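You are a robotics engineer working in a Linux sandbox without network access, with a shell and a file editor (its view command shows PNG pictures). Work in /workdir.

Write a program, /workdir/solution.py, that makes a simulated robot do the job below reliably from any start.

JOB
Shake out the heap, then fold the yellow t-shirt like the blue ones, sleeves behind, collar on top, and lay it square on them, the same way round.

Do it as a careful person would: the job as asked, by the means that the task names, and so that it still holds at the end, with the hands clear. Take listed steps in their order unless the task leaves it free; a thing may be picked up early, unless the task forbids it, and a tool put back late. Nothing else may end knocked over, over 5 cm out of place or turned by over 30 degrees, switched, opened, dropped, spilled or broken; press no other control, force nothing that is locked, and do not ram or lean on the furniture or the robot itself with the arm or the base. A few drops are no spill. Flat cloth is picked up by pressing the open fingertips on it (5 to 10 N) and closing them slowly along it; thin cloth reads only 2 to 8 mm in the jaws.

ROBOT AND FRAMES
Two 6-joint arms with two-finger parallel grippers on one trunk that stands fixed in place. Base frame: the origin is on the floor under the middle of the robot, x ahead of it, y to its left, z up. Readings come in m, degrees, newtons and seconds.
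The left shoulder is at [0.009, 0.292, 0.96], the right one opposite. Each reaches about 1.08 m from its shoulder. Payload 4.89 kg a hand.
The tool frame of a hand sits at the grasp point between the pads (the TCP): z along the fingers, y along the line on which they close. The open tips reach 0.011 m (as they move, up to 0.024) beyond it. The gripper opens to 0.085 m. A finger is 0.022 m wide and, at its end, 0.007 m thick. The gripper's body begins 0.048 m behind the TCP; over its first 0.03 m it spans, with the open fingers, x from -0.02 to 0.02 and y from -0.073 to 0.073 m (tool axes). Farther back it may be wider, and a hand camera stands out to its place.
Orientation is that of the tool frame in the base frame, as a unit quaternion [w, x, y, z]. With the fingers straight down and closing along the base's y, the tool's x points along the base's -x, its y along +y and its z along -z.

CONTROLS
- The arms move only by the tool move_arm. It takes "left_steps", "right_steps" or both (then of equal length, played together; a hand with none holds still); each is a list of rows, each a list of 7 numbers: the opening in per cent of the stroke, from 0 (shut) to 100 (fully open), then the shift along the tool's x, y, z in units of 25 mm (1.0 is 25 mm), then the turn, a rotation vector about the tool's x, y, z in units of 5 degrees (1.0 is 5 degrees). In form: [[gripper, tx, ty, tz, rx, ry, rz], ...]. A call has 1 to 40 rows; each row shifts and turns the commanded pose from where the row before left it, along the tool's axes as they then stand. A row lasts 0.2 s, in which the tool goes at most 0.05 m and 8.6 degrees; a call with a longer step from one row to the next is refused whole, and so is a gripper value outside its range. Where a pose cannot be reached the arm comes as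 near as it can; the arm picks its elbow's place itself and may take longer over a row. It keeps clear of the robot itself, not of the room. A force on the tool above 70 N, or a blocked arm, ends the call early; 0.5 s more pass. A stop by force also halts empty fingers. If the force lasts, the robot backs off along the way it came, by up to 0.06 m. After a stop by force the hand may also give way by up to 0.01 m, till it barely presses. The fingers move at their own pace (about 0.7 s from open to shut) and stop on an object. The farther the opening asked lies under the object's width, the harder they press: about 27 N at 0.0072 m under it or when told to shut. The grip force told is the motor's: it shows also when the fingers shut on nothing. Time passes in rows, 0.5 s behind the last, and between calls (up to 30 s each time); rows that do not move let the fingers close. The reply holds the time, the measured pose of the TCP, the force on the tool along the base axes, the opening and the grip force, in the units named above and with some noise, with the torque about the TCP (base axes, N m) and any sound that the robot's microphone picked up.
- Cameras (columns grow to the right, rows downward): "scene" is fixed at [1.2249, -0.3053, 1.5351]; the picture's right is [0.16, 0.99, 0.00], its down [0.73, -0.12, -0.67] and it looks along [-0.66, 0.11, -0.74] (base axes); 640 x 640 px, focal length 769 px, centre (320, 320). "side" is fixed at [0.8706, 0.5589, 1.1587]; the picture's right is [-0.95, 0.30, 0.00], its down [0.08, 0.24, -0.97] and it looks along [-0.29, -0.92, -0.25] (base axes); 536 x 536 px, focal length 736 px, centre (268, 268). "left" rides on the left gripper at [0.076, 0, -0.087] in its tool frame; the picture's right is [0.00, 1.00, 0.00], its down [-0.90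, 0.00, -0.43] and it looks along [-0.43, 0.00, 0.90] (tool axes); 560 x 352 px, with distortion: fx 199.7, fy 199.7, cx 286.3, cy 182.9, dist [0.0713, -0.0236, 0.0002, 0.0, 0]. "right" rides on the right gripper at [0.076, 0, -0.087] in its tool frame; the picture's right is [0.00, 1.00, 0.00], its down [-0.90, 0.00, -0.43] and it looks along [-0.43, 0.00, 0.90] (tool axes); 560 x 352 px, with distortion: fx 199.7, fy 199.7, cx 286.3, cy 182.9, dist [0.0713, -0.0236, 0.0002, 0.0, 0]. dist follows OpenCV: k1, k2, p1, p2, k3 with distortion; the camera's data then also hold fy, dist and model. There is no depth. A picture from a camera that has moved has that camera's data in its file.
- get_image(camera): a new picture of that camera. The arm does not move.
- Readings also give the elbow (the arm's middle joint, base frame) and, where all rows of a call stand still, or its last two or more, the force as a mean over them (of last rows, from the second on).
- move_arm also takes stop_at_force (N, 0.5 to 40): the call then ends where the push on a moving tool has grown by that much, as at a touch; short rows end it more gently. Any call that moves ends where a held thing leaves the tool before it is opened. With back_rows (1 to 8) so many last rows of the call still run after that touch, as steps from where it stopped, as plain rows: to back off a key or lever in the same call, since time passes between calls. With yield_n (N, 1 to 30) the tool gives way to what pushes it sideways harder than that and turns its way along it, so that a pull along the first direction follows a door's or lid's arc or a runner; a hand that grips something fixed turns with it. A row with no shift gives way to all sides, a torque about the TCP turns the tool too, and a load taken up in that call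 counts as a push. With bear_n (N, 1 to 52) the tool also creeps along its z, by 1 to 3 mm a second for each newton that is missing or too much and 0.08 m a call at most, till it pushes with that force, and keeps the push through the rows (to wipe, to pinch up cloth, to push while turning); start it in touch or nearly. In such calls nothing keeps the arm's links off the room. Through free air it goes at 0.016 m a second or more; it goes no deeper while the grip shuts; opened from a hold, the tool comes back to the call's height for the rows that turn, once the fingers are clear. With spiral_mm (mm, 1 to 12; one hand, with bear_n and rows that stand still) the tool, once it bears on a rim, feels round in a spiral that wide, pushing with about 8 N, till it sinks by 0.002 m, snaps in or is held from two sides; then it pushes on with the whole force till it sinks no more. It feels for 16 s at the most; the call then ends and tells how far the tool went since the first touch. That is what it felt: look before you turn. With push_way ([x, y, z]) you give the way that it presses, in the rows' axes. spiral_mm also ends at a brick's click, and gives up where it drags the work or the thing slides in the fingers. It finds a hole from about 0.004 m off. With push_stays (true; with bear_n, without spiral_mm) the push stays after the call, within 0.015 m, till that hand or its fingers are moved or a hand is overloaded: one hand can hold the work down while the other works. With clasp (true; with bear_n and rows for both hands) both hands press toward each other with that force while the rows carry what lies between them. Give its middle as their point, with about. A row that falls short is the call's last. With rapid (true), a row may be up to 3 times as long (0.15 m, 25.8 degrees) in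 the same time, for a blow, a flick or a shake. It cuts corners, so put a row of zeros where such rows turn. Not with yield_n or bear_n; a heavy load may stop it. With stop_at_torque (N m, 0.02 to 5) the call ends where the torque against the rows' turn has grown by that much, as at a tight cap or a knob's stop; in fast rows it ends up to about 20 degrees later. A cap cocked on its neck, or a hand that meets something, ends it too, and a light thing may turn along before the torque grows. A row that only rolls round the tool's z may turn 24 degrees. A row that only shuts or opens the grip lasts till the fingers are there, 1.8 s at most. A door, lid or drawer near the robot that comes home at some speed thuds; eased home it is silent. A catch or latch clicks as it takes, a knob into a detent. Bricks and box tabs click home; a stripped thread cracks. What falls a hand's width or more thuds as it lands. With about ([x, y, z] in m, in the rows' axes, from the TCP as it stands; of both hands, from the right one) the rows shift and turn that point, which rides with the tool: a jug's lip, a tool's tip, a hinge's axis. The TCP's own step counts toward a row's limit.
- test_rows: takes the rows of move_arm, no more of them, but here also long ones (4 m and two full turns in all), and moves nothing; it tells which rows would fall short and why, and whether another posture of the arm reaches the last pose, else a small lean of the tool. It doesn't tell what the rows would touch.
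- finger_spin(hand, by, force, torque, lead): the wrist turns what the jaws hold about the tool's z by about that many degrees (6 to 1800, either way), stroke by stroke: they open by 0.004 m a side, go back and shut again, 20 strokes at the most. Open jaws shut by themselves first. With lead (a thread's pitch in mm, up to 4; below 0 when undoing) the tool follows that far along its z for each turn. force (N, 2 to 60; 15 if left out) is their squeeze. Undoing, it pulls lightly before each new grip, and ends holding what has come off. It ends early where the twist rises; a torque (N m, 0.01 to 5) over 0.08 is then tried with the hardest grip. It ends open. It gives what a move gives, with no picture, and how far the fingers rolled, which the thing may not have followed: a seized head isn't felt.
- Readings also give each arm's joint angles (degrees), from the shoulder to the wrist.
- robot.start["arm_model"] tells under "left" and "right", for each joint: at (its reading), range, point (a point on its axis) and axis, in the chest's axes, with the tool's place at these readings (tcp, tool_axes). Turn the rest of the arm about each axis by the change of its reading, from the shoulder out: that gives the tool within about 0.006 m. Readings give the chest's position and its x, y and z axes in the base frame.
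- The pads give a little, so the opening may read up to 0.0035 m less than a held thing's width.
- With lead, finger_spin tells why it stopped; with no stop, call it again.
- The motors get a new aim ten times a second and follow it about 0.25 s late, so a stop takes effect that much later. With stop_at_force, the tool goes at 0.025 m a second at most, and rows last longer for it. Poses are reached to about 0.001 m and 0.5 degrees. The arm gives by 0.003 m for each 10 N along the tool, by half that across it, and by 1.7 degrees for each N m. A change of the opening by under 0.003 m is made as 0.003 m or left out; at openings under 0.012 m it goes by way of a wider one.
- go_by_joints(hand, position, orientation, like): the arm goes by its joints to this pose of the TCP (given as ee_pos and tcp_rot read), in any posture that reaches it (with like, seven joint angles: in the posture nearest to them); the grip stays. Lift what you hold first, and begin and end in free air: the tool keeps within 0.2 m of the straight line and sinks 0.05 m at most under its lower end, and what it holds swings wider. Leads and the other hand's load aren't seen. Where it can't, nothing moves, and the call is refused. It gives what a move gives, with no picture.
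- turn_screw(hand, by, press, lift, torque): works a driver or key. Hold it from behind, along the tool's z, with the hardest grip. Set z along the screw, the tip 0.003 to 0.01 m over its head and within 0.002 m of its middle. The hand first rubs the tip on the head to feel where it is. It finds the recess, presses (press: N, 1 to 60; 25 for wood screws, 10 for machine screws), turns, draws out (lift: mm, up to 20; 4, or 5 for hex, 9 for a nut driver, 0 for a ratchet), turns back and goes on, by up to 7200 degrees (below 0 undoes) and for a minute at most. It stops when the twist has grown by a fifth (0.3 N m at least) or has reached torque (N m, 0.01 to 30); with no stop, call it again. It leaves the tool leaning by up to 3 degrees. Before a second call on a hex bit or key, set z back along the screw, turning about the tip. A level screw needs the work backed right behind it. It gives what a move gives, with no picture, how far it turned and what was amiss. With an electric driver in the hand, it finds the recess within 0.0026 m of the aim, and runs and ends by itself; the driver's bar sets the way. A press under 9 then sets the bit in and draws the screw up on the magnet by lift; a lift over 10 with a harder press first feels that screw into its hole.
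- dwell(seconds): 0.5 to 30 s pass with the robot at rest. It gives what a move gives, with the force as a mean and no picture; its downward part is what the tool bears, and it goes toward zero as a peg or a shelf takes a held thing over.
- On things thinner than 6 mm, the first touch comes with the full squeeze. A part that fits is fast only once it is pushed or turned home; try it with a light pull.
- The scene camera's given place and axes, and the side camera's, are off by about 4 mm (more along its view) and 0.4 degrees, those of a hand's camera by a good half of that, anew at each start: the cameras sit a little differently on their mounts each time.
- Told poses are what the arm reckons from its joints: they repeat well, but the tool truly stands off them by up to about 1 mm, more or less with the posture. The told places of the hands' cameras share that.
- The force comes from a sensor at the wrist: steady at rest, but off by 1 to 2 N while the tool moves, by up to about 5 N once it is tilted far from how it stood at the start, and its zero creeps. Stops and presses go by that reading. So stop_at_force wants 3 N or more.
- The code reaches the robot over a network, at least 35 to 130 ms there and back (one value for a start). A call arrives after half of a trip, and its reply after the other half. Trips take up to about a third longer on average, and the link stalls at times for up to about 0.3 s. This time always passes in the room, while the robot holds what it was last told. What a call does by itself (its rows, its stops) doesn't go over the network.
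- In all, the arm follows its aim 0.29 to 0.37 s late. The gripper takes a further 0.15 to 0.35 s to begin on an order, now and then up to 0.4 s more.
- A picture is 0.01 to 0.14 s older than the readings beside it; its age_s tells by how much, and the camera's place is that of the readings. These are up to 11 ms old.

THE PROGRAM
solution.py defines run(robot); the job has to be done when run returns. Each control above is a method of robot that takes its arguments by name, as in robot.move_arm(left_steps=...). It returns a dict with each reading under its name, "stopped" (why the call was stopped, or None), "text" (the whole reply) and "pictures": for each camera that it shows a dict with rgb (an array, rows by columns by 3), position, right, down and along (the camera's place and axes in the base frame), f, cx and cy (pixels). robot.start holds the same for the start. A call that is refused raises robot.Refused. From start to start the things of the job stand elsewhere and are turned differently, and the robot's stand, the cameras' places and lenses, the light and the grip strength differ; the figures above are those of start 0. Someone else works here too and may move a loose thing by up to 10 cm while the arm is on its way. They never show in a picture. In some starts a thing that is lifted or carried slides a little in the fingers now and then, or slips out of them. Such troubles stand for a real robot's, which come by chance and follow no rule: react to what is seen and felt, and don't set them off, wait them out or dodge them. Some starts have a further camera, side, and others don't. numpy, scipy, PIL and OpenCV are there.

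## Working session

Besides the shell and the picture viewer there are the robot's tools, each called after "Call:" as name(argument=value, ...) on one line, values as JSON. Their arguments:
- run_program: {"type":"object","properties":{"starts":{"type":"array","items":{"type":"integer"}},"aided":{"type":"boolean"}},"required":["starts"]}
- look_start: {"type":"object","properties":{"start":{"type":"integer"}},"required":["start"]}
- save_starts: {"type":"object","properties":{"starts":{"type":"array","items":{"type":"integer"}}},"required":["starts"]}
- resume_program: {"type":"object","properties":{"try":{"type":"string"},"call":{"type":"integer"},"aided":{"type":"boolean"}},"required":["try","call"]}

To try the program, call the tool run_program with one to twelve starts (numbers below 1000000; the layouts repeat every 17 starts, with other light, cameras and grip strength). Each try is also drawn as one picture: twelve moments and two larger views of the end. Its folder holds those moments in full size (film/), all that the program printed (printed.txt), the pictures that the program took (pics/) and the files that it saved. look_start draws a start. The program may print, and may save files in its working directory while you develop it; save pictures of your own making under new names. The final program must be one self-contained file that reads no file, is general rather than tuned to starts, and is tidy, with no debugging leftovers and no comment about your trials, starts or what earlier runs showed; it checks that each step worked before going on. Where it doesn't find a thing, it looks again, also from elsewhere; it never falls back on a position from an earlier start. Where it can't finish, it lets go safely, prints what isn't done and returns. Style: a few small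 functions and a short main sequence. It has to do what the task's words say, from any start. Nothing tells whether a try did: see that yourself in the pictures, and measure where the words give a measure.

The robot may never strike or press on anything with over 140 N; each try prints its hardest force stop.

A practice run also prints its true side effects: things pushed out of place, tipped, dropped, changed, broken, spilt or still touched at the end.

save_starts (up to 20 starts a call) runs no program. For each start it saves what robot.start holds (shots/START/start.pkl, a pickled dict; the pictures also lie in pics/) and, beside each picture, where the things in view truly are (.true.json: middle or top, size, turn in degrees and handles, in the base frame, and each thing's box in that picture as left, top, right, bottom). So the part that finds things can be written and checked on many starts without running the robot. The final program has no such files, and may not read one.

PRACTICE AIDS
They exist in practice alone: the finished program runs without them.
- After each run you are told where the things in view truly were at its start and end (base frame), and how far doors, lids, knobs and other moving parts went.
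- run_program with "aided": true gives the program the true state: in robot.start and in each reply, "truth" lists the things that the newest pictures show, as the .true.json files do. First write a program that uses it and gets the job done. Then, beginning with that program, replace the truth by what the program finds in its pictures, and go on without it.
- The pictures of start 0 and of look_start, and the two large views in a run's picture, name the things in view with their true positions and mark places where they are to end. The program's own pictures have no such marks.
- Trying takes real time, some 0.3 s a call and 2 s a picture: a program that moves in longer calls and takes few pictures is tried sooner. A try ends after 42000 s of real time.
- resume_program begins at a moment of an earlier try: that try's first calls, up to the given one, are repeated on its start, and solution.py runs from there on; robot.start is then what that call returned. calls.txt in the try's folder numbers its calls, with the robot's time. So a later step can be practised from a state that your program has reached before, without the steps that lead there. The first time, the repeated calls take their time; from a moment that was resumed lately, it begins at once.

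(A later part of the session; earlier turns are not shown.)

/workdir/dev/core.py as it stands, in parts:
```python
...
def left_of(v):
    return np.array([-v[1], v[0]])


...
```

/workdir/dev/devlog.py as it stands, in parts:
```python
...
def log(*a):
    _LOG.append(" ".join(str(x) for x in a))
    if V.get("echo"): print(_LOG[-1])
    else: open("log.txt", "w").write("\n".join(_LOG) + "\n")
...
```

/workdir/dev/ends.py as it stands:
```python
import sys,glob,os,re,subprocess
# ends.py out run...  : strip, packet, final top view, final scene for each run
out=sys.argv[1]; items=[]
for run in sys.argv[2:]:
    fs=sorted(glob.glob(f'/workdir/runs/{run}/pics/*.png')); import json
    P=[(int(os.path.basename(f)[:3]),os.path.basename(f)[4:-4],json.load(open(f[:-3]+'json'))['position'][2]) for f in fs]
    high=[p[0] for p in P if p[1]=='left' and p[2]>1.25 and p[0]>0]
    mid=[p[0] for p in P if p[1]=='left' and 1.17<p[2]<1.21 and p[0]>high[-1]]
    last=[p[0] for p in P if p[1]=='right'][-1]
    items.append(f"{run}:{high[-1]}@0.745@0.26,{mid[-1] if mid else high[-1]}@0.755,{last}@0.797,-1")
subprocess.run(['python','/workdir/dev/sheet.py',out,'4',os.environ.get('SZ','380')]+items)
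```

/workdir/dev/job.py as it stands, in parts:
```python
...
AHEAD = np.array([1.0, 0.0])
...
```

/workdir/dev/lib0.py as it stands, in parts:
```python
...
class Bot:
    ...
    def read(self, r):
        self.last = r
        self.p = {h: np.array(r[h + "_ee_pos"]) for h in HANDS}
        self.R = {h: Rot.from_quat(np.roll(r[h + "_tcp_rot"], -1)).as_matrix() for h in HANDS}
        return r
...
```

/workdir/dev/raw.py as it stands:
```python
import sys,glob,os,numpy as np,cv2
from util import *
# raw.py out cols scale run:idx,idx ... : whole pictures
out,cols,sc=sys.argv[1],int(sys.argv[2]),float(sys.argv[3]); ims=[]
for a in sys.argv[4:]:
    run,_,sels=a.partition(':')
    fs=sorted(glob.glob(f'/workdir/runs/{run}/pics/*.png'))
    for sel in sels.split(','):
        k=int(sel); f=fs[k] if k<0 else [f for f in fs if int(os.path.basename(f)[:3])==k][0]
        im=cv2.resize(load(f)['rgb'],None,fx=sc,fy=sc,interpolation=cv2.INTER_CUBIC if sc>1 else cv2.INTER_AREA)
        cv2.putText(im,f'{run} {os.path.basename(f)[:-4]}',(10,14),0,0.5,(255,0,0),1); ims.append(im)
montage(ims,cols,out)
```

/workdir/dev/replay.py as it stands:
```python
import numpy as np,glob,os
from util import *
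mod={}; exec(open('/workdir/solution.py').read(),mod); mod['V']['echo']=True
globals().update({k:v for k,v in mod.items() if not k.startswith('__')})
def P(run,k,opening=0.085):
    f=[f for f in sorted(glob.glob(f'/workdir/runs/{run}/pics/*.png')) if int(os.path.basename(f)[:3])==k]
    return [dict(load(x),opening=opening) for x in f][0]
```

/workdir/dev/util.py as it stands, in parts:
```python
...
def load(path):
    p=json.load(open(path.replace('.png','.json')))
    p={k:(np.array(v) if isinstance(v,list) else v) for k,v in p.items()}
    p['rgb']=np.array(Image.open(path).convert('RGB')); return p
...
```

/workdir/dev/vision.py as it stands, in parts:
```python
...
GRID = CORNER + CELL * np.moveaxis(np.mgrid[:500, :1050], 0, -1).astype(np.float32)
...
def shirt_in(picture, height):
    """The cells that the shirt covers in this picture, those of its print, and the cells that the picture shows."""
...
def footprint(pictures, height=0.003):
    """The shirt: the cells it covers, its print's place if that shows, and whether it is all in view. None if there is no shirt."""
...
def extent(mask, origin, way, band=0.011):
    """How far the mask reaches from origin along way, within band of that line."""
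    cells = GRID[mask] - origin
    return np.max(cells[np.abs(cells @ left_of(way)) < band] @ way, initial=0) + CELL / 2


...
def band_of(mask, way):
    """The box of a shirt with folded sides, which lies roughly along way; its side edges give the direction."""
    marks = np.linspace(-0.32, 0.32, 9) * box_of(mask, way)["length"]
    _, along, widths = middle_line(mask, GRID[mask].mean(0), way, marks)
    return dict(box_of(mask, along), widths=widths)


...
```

View /tmp/e1.png

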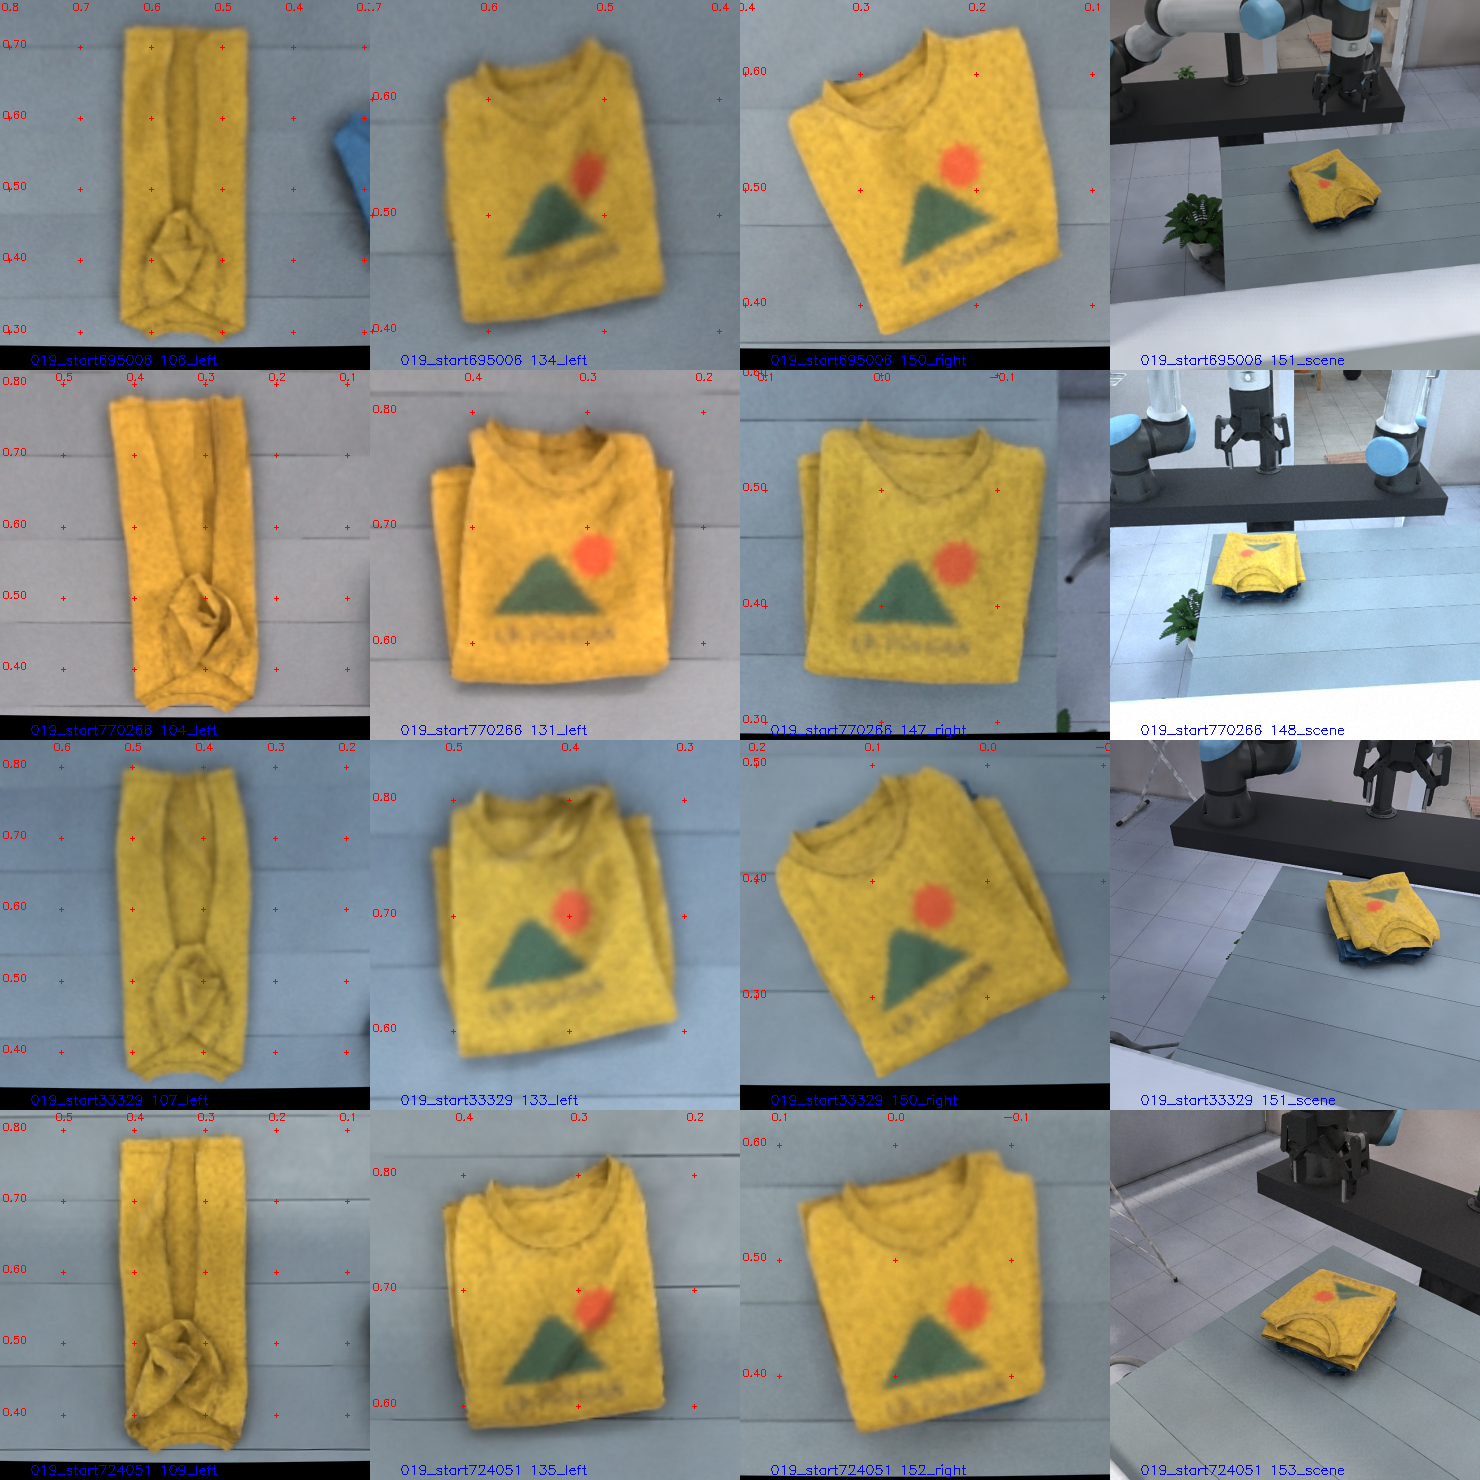

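```bash
cd /workdir/dev; for r in 695006 724051 727463; do ls ../runs/019_start$r/pics/*.png | tail -22 | xargs -n1 basename | tr '\n' ' '; echo; sed -n '/^band/,/^packet/p' ../runs/019_start$r/log.txt | grep -v "truth right\|changed" | sed 's/truth left .*own_corners/T/; s/.lies_open.: [0-9.]*,//' | cut -c1-220; done; grep -n "^def \|\"\"\"" old_job3.py old_job4.py | grep -i -A1 "top\|stack\|drape\|half"
```

```text
100_left.png 102_left.png 104_left.png 106_left.png 109_left.png 110_right.png 117_left.png 118_right.png 120_left.png 121_right.png 123_left.png 125_right.png 127_left.png 128_right.png 132_right.png 134_left.png 136_left.png 137_right.png 143_left.png 144_right.png 150_right.png 151_scene.png 
band {'middle': array([0.511, 0.554]), 'along': array([ 1.   , -0.013]), 'length': np.float64(0.4350899134114739), 'width': np.float64(0.17747254677301744), 'widths': array([0.178, 0.176, 0.176, 0.174, 0.174, 0.178, 0.17
[ 3086s  150.5] 23r l:[0.312, 0.627, 0.822] y-91 l[6, 0] w48.3 F[0.8, -0.3, 0.9] r:[0.311, 0.478, 0.826] y129 l[-12, 24] w48.3 F[-1.1, -0.2, 0.6] 
   T': [[0.723, 0.569, 0.754], [0.711, 0.533, 0.751], [0.409, 0.58, 0.762], [0.417, 0.57, 0.772]],  'neck': [0.298, 0.556, 0.742]}
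[ 3121s  152.8]  4r l:[0.312, 0.627, 0.743] y-91 l[6, 0] w48.3 F[-0.2, -0.6, 1.3] r:[0.312, 0.478, 0.747] y129 l[-11, 23] w48.3 F[-0.7, 0.0, 0.4] 
[ 3255s  155.5]  6r l:[0.334, 0.627, 0.745] y-91 l[6, 0] w5.1 F[-2.1, -0.2, 8.2] r:[0.328, 0.494, 0.747] y129 l[-11, 23] w3.9 F[-2.8, -1.8, 7.2] 
top limit 0.5849999999999999 excess 0.15365519925662607 pull 0.0
[ 3389s  158.6] 10r l:[0.334, 0.627, 0.96] y-91 l[0, -4] w3.9 F[0.6, -0.3, 0.5] r:[0.327, 0.494, 0.959] y129 l[-2, 18] w3.9 F[-0.5, 0.6, 0.3] 
[ 3505s  161.2]  9r l:[0.478, 0.624, 0.794] y-91 l[0, 0] w3.9 F[0.0, -0.3, 0.5] r:[0.471, 0.492, 0.793] y129 l[12, 18] w3.9 F[-1.2, 0.2, -1.0] 
[ 3575s  162.7]  3r l:[0.408, 0.62, 0.794] y-91 l[6, -6] w3.9 F[0.8, -0.3, 0.4] r:[0.401, 0.488, 0.793] y129 l[6, 12] w3.9 F[-0.9, 0.3, 0.1] 
   T': [[0.589, 0.573, 0.755], [0.578, 0.534, 0.751], [0.416, 0.6, 0.754], [0.387, 0.627, 0.753]],  'neck': [0.388, 0.558, 0.783]}
hem seen from [0.405 0.555] corners [[ 0.192  0.085]
 [ 0.19  -0.083]] middle [0.596 0.554]
[ 3679s  164.9]  4r l:[0.499, 0.62, 0.834] y-91 l[0, 0] w3.9 F[-0.2, -0.7, 0.1] r:[0.492, 0.488, 0.833] y129 l[0, 24] w3.9 F[-1.2, -0.2, 0.1] 
   T': [[0.589, 0.573, 0.755], [0.578, 0.534, 0.751], [0.469, 0.602, 0.763], [0.432, 0.633, 0.76]],  'neck': [0.474, 0.556, 0.833]}
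hem seen from [0.496 0.555] corners [[ 0.095  0.084]
 [ 0.097 -0.084]] middle [0.592 0.554]
[ 3760s  166.9]  3r l:[0.555, 0.619, 0.829] y-91 l[0, 0] w3.9 F[0.2, -0.3, 0.4] r:[0.548, 0.487, 0.828] y129 l[18, 24] w3.9 F[-1.7, 0.3, 0.6] 
   T': [[0.589, 0.574, 0.755], [0.578, 0.534, 0.751], [0.523, 0.599, 0.759], [0.484, 0.641, 0.765]],  'neck': [0.531, 0.555, 0.828]}
hem seen from [0.552 0.554] corners [[ 0.039  0.086]
 [ 0.043 -0.086]] middle [0.593 0.554]
[ 3885s  169.2]  4r l:[0.596, 0.618, 0.757] y-91 l[0, 0] w4.5 F[0.7, -0.5, 2.1] r:[0.59, 0.486, 0.757] y129 l[18, 30] w3.9 F[-1.2, -1.2, 2.6] 
   T': [[0.591, 0.574, 0.751], [0.581, 0.534, 0.748], [0.529, 0.596, 0.752], [0.496, 0.64, 0.768]],  'neck': [0.576, 0.55, 0.773]}
[ 4021s  171.8]  7r l:[0.618, 0.617, 0.817] y-91 l[0, 0] w22.5 F[0.4, -0.5, -0.1] r:[0.612, 0.486, 0.816] y129 l[18, 36] w21.9 F[-0.9, -0.6, 1.0] 
[ 4054s  176.9] 21r l:[0.45, 0.801, 1.101] y0 l[0, 0] w84.9 F[0.6, -0.6, -0.2] r:[0.554, 0.209, 1.042] y-30 l[-3, 4] w84.9 F[-1.1, -0.2, 0.0] 
pile [0.516 0.241] [0.94  0.341] 0.21098118615150452 0.17794026029109955
[ 4067s  180.6] 13r l:[0.558, 0.554, 1.075] y0 l[-2, 0] w84.9 F[0.3, 0.6, -0.3] r:[0.449, -0.351, 1.098] y0 l[0, 0] w84.9 F[-0.3, -0.4, 0.1] 
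   T': [[0.595, 0.577, 0.75], [0.59, 0.536, 0.748], [0.531, 0.592, 0.753], [0.492, 0.631, 0.768]],  'neck': [0.634, 0.558, 0.742]}
packet {'middle': array([0.528, 0.547]), 'along': array([0.996, 0.092]), 'length': np.float64(0.22925139535597577), 'width': np.float64(0.18188113850310367), 'widths': array([0.182, 0.184, 0.186, 0.186, 0.184, 0.182, 0.1
103_left.png 105_left.png 107_left.png 109_left.png 112_left.png 113_right.png 119_left.png 120_right.png 122_left.png 123_right.png 125_left.png 126_right.png 128_left.png 129_right.png 133_right.png 135_left.png 138_left.png 139_right.png 145_left.png 146_right.png 152_right.png 153_scene.png 
band {'middle': array([0.573, 0.33 ]), 'along': array([1.   , 0.023]), 'length': np.float64(0.4378917980605286), 'width': np.float64(0.1804006631832302), 'widths': array([0.174, 0.174, 0.174, 0.176, 0.178, 0.18 , 0.182, 
[ 2888s  142.1] 15r l:[0.366, 0.406, 0.822] y-89 l[6, 5] w45.1 F[0.8, 0.1, 0.2] r:[0.369, 0.257, 0.822] y91 l[6, 0] w45.1 F[-1.0, -0.9, -0.6] 
   T': [[0.778, 0.349, 0.757], [0.773, 0.313, 0.755], [0.478, 0.367, 0.747], [0.491, 0.355, 0.768]],  'neck': [0.358, 0.322, 0.742]}
[ 2972s  144.9]  4r l:[0.365, 0.406, 0.744] y-89 l[6, 5] w45.1 F[1.3, 0.4, -0.3] r:[0.369, 0.257, 0.743] y91 l[6, 0] w45.1 F[-0.4, -0.4, 0.3] 
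[ 3119s  147.4]  6r l:[0.386, 0.407, 0.744] y-89 l[6, 5] w3.8 F[-1.0, 0.6, 4.5] r:[0.389, 0.258, 0.743] y91 l[6, 0] w4.5 F[-1.5, -1.5, 6.3] 
top limit 0.765 excess 0.03666021732670754 pull 0.03666021732670754
[ 3218s  149.3]  6r l:[0.379, 0.407, 0.794] y-89 l[0, 0] w2.9 F[0.1, -0.1, -0.2] r:[0.382, 0.257, 0.792] y91 l[0, 0] w3.5 F[-0.6, -0.4, -1.2] 
[ 3321s  151.6]  7r l:[0.583, 0.405, 0.794] y-89 l[0, 0] w2.9 F[0.4, 0.1, 0.2] r:[0.587, 0.257, 0.795] y91 l[0, 0] w3.5 F[0.3, -0.2, -1.0] 
   T': [[0.742, 0.338, 0.757], [0.736, 0.301, 0.754], [0.508, 0.357, 0.785], [0.517, 0.355, 0.764]],  'neck': [0.587, 0.32, 0.807]}
hem seen from [0.585 0.33 ] corners [[ 0.172  0.075]
 [ 0.175 -0.094]] middle [0.759 0.325]
[ 3434s  154.1]  3r l:[0.657, 0.397, 0.808] y-89 l[0, 0] w2.9 F[-0.2, 0.0, -0.8] r:[0.661, 0.249, 0.809] y91 l[0, 0] w3.5 F[-0.8, 0.0, -0.7] 
   T': [[0.742, 0.338, 0.757], [0.737, 0.3, 0.754], [0.583, 0.351, 0.783], [0.578, 0.357, 0.763]],  'neck': [0.66, 0.312, 0.822]}
hem seen from [0.659 0.322] corners [[ 0.097  0.084]
 [ 0.095 -0.086]] middle [0.755 0.324]
[ 3508s  155.7]  3r l:[0.722, 0.397, 0.794] y-89 l[0, 0] w2.9 F[-0.5, 0.5, 0.0] r:[0.727, 0.249, 0.795] y91 l[6, 6] w3.5 F[-0.3, -0.2, -0.7] 
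   T': [[0.754, 0.343, 0.757], [0.753, 0.303, 0.754], [0.644, 0.349, 0.781], [0.632, 0.358, 0.763]],  'neck': [0.725, 0.312, 0.809]}
hem seen from [0.725 0.323] corners [[ 0.037  0.089]
 [ 0.043 -0.083]] middle [0.765 0.327]
[ 3595s  157.3]  3r l:[0.763, 0.401, 0.757] y-89 l[0, 0] w3.2 F[-0.4, 0.1, 0.8] r:[0.767, 0.253, 0.758] y91 l[12, 6] w3.5 F[-1.4, -0.7, 1.2] 
   T': [[0.777, 0.349, 0.756], [0.78, 0.308, 0.751], [0.68, 0.349, 0.778], [0.662, 0.358, 0.762]],  'neck': [0.77, 0.315, 0.774]}
[ 3703s  160.5]  7r l:[0.793, 0.401, 0.816] y-89 l[0, 0] w22.1 F[-0.8, 0.6, 0.1] r:[0.798, 0.254, 0.818] y91 l[12, 18] w21.8 F[-0.7, -0.8, -0.9] 
[ 3714s  164.0] 13r l:[0.45, 0.8, 1.1] y0 l[0, 0] w84.8 F[-0.2, 0.4, -0.2] r:[0.515, -0.029, 1.044] y0 l[-4, 0] w85.1 F[0.0, -0.6, -0.7] 
pile [ 0.467 -0.028] [0.985 0.172] 0.21264800024032593 0.17977225375175476
[ 3725s  168.3] 13r l:[0.73, 0.327, 1.075] y-0 l[-2, 0] w84.8 F[-0.4, -0.1, 0.4] r:[0.451, -0.349, 1.101] y0 l[0, 0] w85.1 F[-0.6, -0.2, -0.6] 
   T': [[0.777, 0.351, 0.755], [0.78, 0.308, 0.752], [0.678, 0.349, 0.778], [0.661, 0.358, 0.762]],  'neck': [0.79, 0.324, 0.749]}
packet {'middle': array([0.695, 0.322]), 'along': array([0.995, 0.097]), 'length': np.float64(0.22022942978769067), 'width': np.float64(0.17982881996944872), 'widths': array([0.18 , 0.182, 0.182, 0.184, 0.182, 0.182, 0.1
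067_left.png 069_left.png 077_left.png 079_left.png 081_left.png 083_left.png 085_left.png 088_left.png 090_left.png 092_left.png 100_left.png 102_left.png 110_left.png 112_left.png 114_left.png 116_left.png 118_left.png 121_left.png 122_right.png 131_left.png 133_left.png 135_scene.png 
band {'middle': array([0.509, 0.556]), 'along': array([1.   , 0.025]), 'length': np.float64(0.437361350455061), 'width': np.float64(0.18789713596984314), 'widths': array([0.182, 0.186, 0.184, 0.186, 0.188, 0.19 , 0.19 , 
[ 3691s  149.3] 21r l:[0.304, 0.62, 0.822] y-89 l[0, 0] w49.1 F[0.0, -0.2, 0.3] r:[0.306, 0.471, 0.826] y131 l[-12, 23] w49.1 F[-0.7, -5.3, 1.8] 
   T': [[0.718, 0.58, 0.76], [0.713, 0.541, 0.759], [0.415, 0.541, 0.76], [0.412, 0.513, 0.766]],  'neck': [0.302, 0.546, 0.742]}
[ 3719s  151.2]  4r l:[0.303, 0.62, 0.743] y-89 l[6, 0] w49.1 F[0.0, -0.6, 0.7] r:[0.307, 0.471, 0.748] y131 l[-12, 18] w49.1 F[-0.8, -3.8, 0.9] 
[ 3797s  153.2]  6r l:[0.309, 0.619, 0.738] y-89 l[3, 0] w54.8 F[-52.9, 3.0, -6.2] r:[0.323, 0.487, 0.747] y131 l[-12, 18] w3.2 F[-1.2, -4.6, 4.7] 
top limit 0.5549999999999998 excess 0.18248775067644163 pull 0.0
[ 3910s  156.2] 10r l:[0.315, 0.619, 0.968] y-89 l[3, 0] w0.0 F[0.0, -0.4, 0.2] r:[0.323, 0.486, 0.966] y131 l[-6, 18] w3.2 F[-0.1, -3.2, 1.5] 
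missed the cloth slipped out of the fingers
[ 4004s  158.5]  7r l:[0.303, 0.619, 0.754] y-89 l[6, 0] w0.0 F[0.2, -0.2, 0.1] r:[0.31, 0.472, 0.757] y131 l[-12, 18] w3.2 F[-0.1, -3.8, 9.1] 
[ 4178s  162.2]  7r l:[0.304, 0.619, 0.814] y-89 l[6, 0] w40.0 F[-0.1, -0.7, -0.5] r:[0.309, 0.471, 0.814] y131 l[-12, 18] w40.0 F[0.4, -3.1, 0.9] 
[ 4220s  167.4] 22r l:[0.531, 0.549, 1.184] y0 l[-2, 0] w85.3 F[-0.3, -0.5, 0.5] r:[0.451, -0.35, 1.1] y0 l[0, 0] w85.3 F[-1.0, -1.0, 0.1] 
   T': [[0.585, 0.594, 0.768], [0.594, 0.515, 0.758], [0.282, 0.512, 0.763], [0.296, 0.583, 0.741]],  'neck': [0.261, 0.482, 0.766]}
[ 4227s  168.9]  3r l:[0.439, 0.504, 1.184] y0 l[-2, 0] w85.3 F[0.0, -0.1, 0.5] r:[0.451, -0.35, 1.1] y0 l[0, 0] w85.3 F[-1.3, -1.3, 0.4] 
   T': [[0.585, 0.594, 0.768], [0.594, 0.515, 0.758], [0.282, 0.512, 0.763], [0.296, 0.583, 0.741]],  'neck': [0.261, 0.482, 0.766]}
band {'middle': array([0.42 , 0.503]), 'along': array([0.982, 0.191]), 'length': np.float64(0.37454445207727094), 'width': np.float64(0.20869906175043845), 'widths': array([0.196, 0.194, 0.198, 0.208, 0.21 , 0.212, 0.21 
trouble the sides are not folded in evenly
[ 4233s  170.5]  3r l:[0.439, 0.504, 1.184] y0 l[-2, 0] w85.3 F[0.0, 0.1, 0.2] r:[0.451, -0.35, 1.1] y0 l[0, 0] w85.3 F[-1.4, -1.3, 0.7] 
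   truth scene {'centre': [0.395, 0.493, 0.751], 'top_z': 0.796, 'own_corners': [[0.585, 0.594, 0.768], [0.594, 0.515, 0.758], [0.282, 0.512, 0.763], [0.296, 0.583, 0.741]],  'neck': [0.261, 0.482, 0.766]}
old_job3.py:142:def fold_half(arms, band):
old_job3.py:148:def raised(arms, shift, height):
old_job3.py:152:def fold_top(arms, band):
old_job3.py:153:    """Collar half over the hem half; the fold ends where the collar was."""
old_job3.py:168:def stack(arms, band, pile):
old_job3.py:169:    """band: along points from the fold to the open end."""
--
old_job4.py:104:    """The hem's middle, the direction toward the collar and half the body's width, if the shirt lies flat on its face."""
old_job4.py:118:def spread(arms):
--
old_job4.py:170:def fold_top(arms, flat):
old_job4.py:171:    """Lay the collar half onto the hem half, drawing the hem within reach on the way; gives the place of the packet."""
old_job4.py:199:def stack(arms, place, facing, pile):
old_job4.py:200:    """Lift the packet by its fold and trail it onto the pile, from the pile's collar to its fold."""
```

```bash
cd /workdir/dev; python raw.py /tmp/r1.png 4 0.75 019_start695006:117,118,120,121,123,125,127,128,136,137,143,144 019_start724051:119,120,122,123,125,126,128,129,138,139,145,146
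```

```text
(no output)
```

View /tmp/r1.png

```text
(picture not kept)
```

```bash
cd /workdir/dev; SZ=300 python ends.py /tmp/e2.png 019_start285605 019_start827455 019_start400458 019_start825341 019_start591533 019_start519778 019_start278479
```

```text
(no output)
```

View /tmp/e2.png

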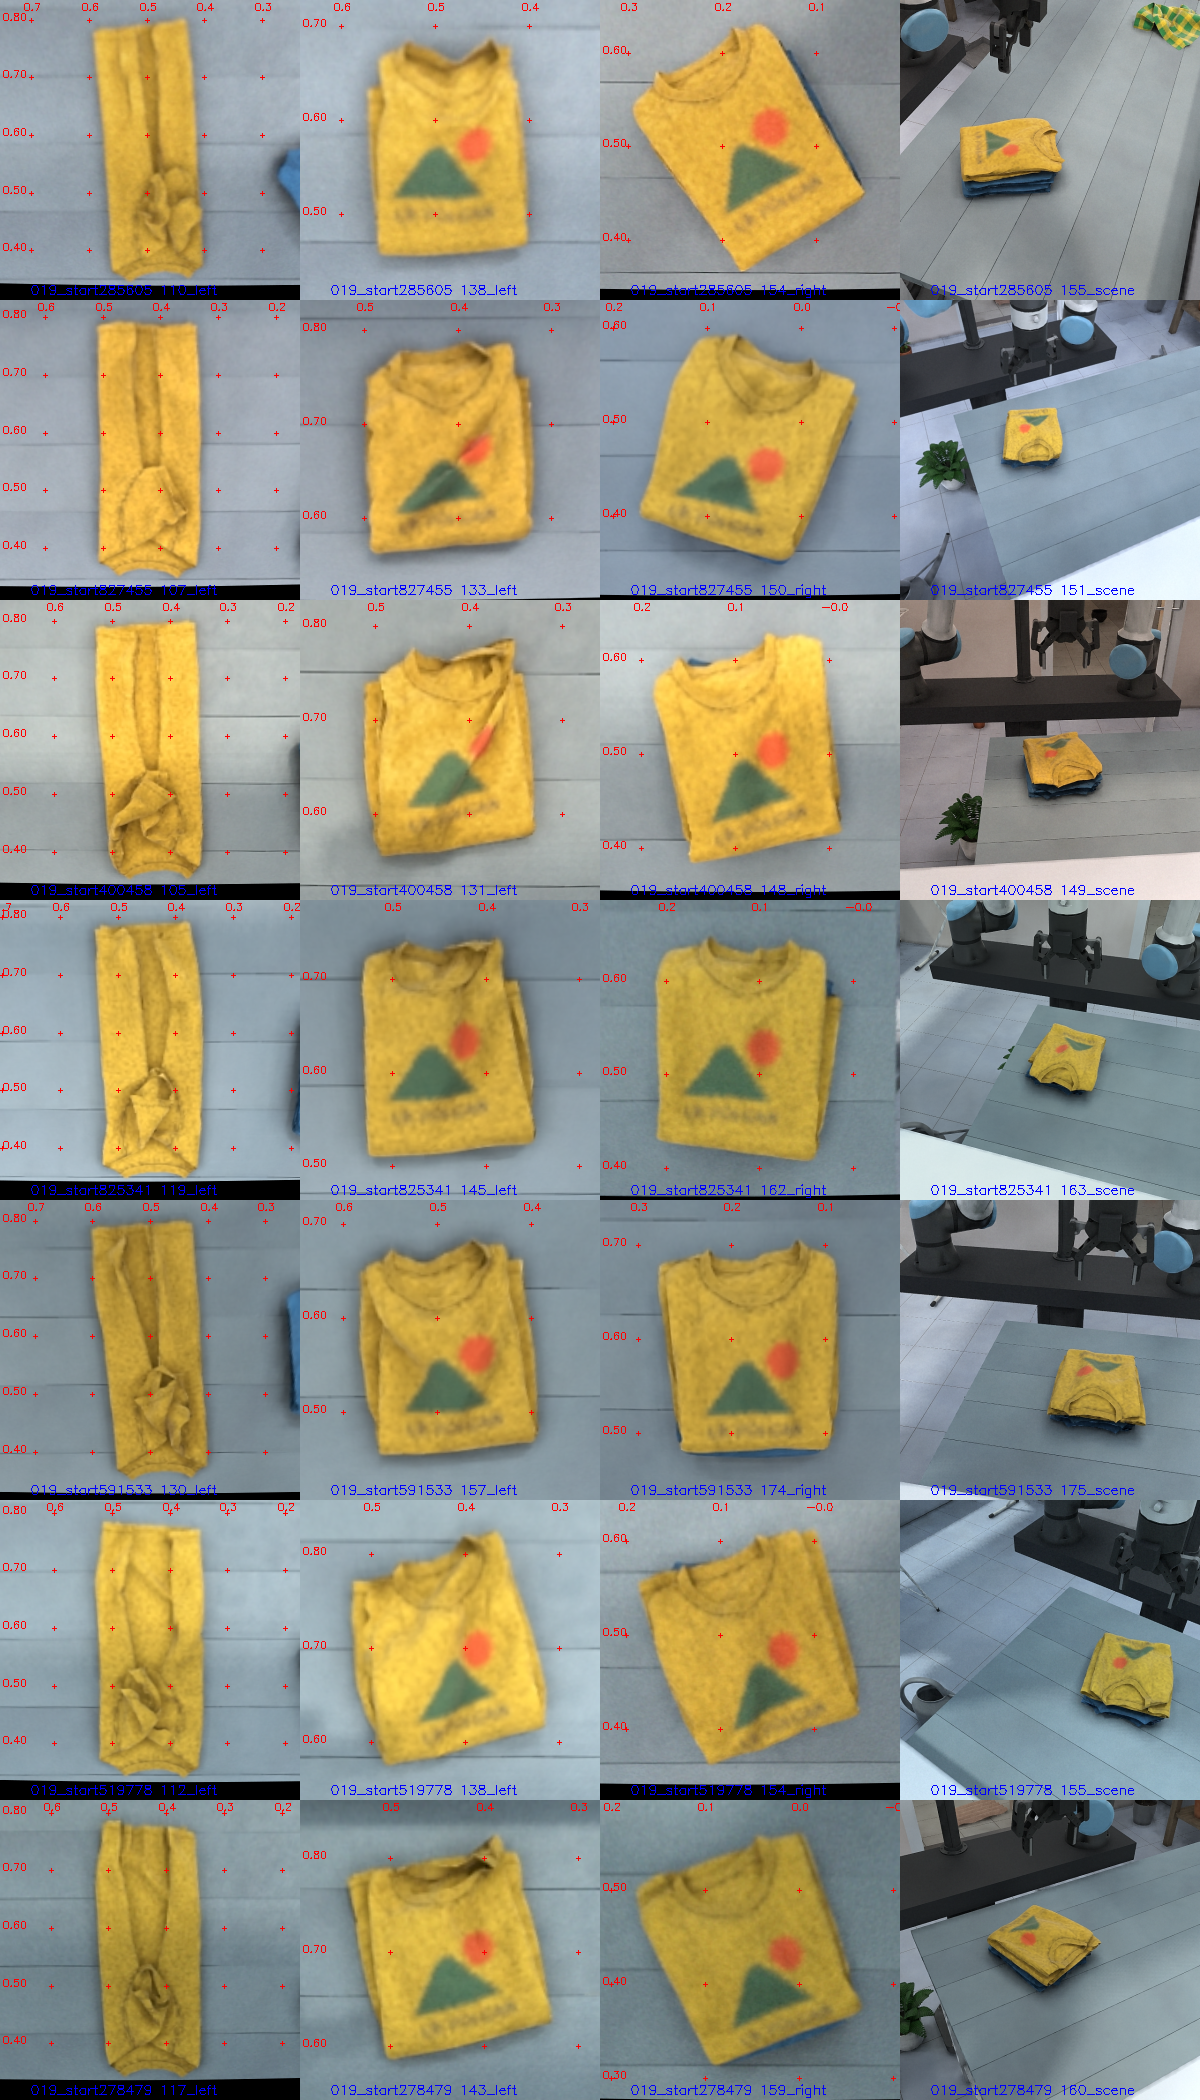

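```bash
cd /workdir/dev; cat > t3.py <<'E'
from replay import *
import json,re,sys
for d in sorted(glob.glob(f'/workdir/runs/{sys.argv[1]}_start*')):
    run=os.path.basename(d); T=open(d+'/log.txt').read()
    if '\npacket' not in T: continue
    fs=sorted(glob.glob(d+'/pics/*.png'))
    Q=[(int(os.path.basename(f)[:3]),os.path.basename(f)[4:-4],json.load(open(f[:-3]+'json'))['position'][2]) for f in fs]
    high=[p[0] for p in Q if p[1]=='left' and p[2]>1.25 and p[0]>0]
    low=[p[0] for p in Q if p[1]=='left' and p[0]>high[-1]][1:6]
    b=band_of(footprint([P(run,high[-1])])['mask'],AHEAD); way=b['along']
    mids=[np.array(o.split(),float) for o in re.findall(r'hem seen from \[(.*?)\]',T)]
    out=[]
    for k,mid in zip(low,mids+[mids[-1]+0.035*way]):
        r=[]
        for kk,side in ((k,1),(min(q[0] for q in Q if q[0]>k),-1)):
            cells=GRID[shirt_in(P(run,kk,0.004),0.01)[0]]-mid
            u,v=cells@way,side*cells@left_of(way)
            near=(np.abs(u)<0.35)&(v>0.03)&(v<0.15); u,v=u[near],v[near]
            if not len(u): r.append((np.nan,)*2); continue
            edge=v[u<u[v>v.max()-0.04].min()+0.04].max()
            r.append((u[v>edge-0.025].min(),edge))
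        out.append(f"skew {100*(r[1][0]-r[0][0]):5.1f} side {50*(r[0][1]-r[1][1]):5.1f} at {50*(r[1][0]+r[0][0]):5.1f}")
    k=footprint([P(run,low[4])],0.012)['mask']; ax=np.c_[way,left_of(way)]; c=band_of(k,AHEAD)
    e=[extent(k,c['middle']+x*left_of(way),-way,0.006) for x in (0.07,-0.07)]
    t=[extent(k,c['middle']+x*left_of(way),way,0.02) for x in (0.055,-0.055)]
    print(run[9:].rjust(6),'L%2d'%(int(run[9:])%17),' | '.join(out),f'| packet fold {100*(e[0]-e[1]):4.1f} top {100*(t[1]-t[0]):4.1f}')
E
python t3.py 019
```

```text
278479 L 2 skew   0.9 side   0.0 at -10.4 | skew   0.3 side   0.3 at -13.9 | skew   3.9 side  -0.6 at -15.4 | skew  10.7 side  -0.4 at -12.8 | packet fold  2.5 top  2.5
285605 L 5 skew  -0.2 side  -0.3 at -10.3 | skew   0.1 side   0.4 at -13.4 | skew   0.3 side   0.2 at -16.7 | skew   7.8 side  -0.4 at -15.3 | packet fold  0.0 top -0.3
 33329 L 9 skew  -0.0 side  -0.4 at  -9.8 | skew  -0.2 side   0.4 at -13.2 | skew   3.3 side  -0.2 at -15.9 | skew   6.7 side  -0.7 at -15.3 | packet fold  2.2 top  0.6
400458 L 6 skew   1.2 side  -1.1 at  -9.9 | skew   1.7 side   0.2 at -13.5 | skew   1.8 side   0.1 at -16.8 | skew   8.9 side  -0.3 at -14.4 | packet fold  1.1 top  0.9
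519778 L 3 skew   0.8 side  -0.8 at -10.8 | skew   2.4 side  -0.2 at -14.5 | skew   3.8 side  -1.3 at -17.5 | skew  10.7 side  -1.4 at -13.3 | packet fold  3.0 top  3.1
591533 L 1 skew  -1.1 side   0.5 at -10.4 | skew  -0.3 side   0.4 at -14.0 | skew   0.2 side   0.3 at -18.1 | skew   7.8 side  -0.2 at -15.0 | packet fold -0.1 top  0.3
695006 L12 skew   1.0 side  -0.2 at  -5.7 | skew   0.6 side  -0.3 at -13.0 | skew   5.2 side  -0.3 at -13.7 | skew   nan side   nan at   nan | packet fold  2.0 top  2.1
724051 L 4 skew   0.3 side  -0.4 at -11.2 | skew   0.7 side   0.3 at -15.0 | skew   2.1 side  -0.3 at -18.5 | skew   5.5 side  -0.6 at -16.9 | packet fold  1.1 top  2.0
770266 L13 skew  -0.8 side   0.1 at -10.3 | skew   0.1 side   0.2 at -13.7 | skew  -0.9 side   0.5 at -16.7 | skew   2.9 side  -0.2 at -14.9 | packet fold -0.4 top -1.4
825341 L 8 skew   0.3 side   0.3 at  -9.9 | skew   0.9 side  -0.4 at -12.8 | skew   0.3 side  -0.4 at -15.8 | skew   6.5 side  -0.7 at -15.2 | packet fold  0.9 top  0.3
827455 L14 skew   1.5 side  -0.5 at -10.7 | skew   1.9 side   0.1 at -14.2 | skew   0.3 side   0.2 at -17.4 | skew   7.9 side  -0.5 at -14.3 | packet fold  1.3 top  0.8
```

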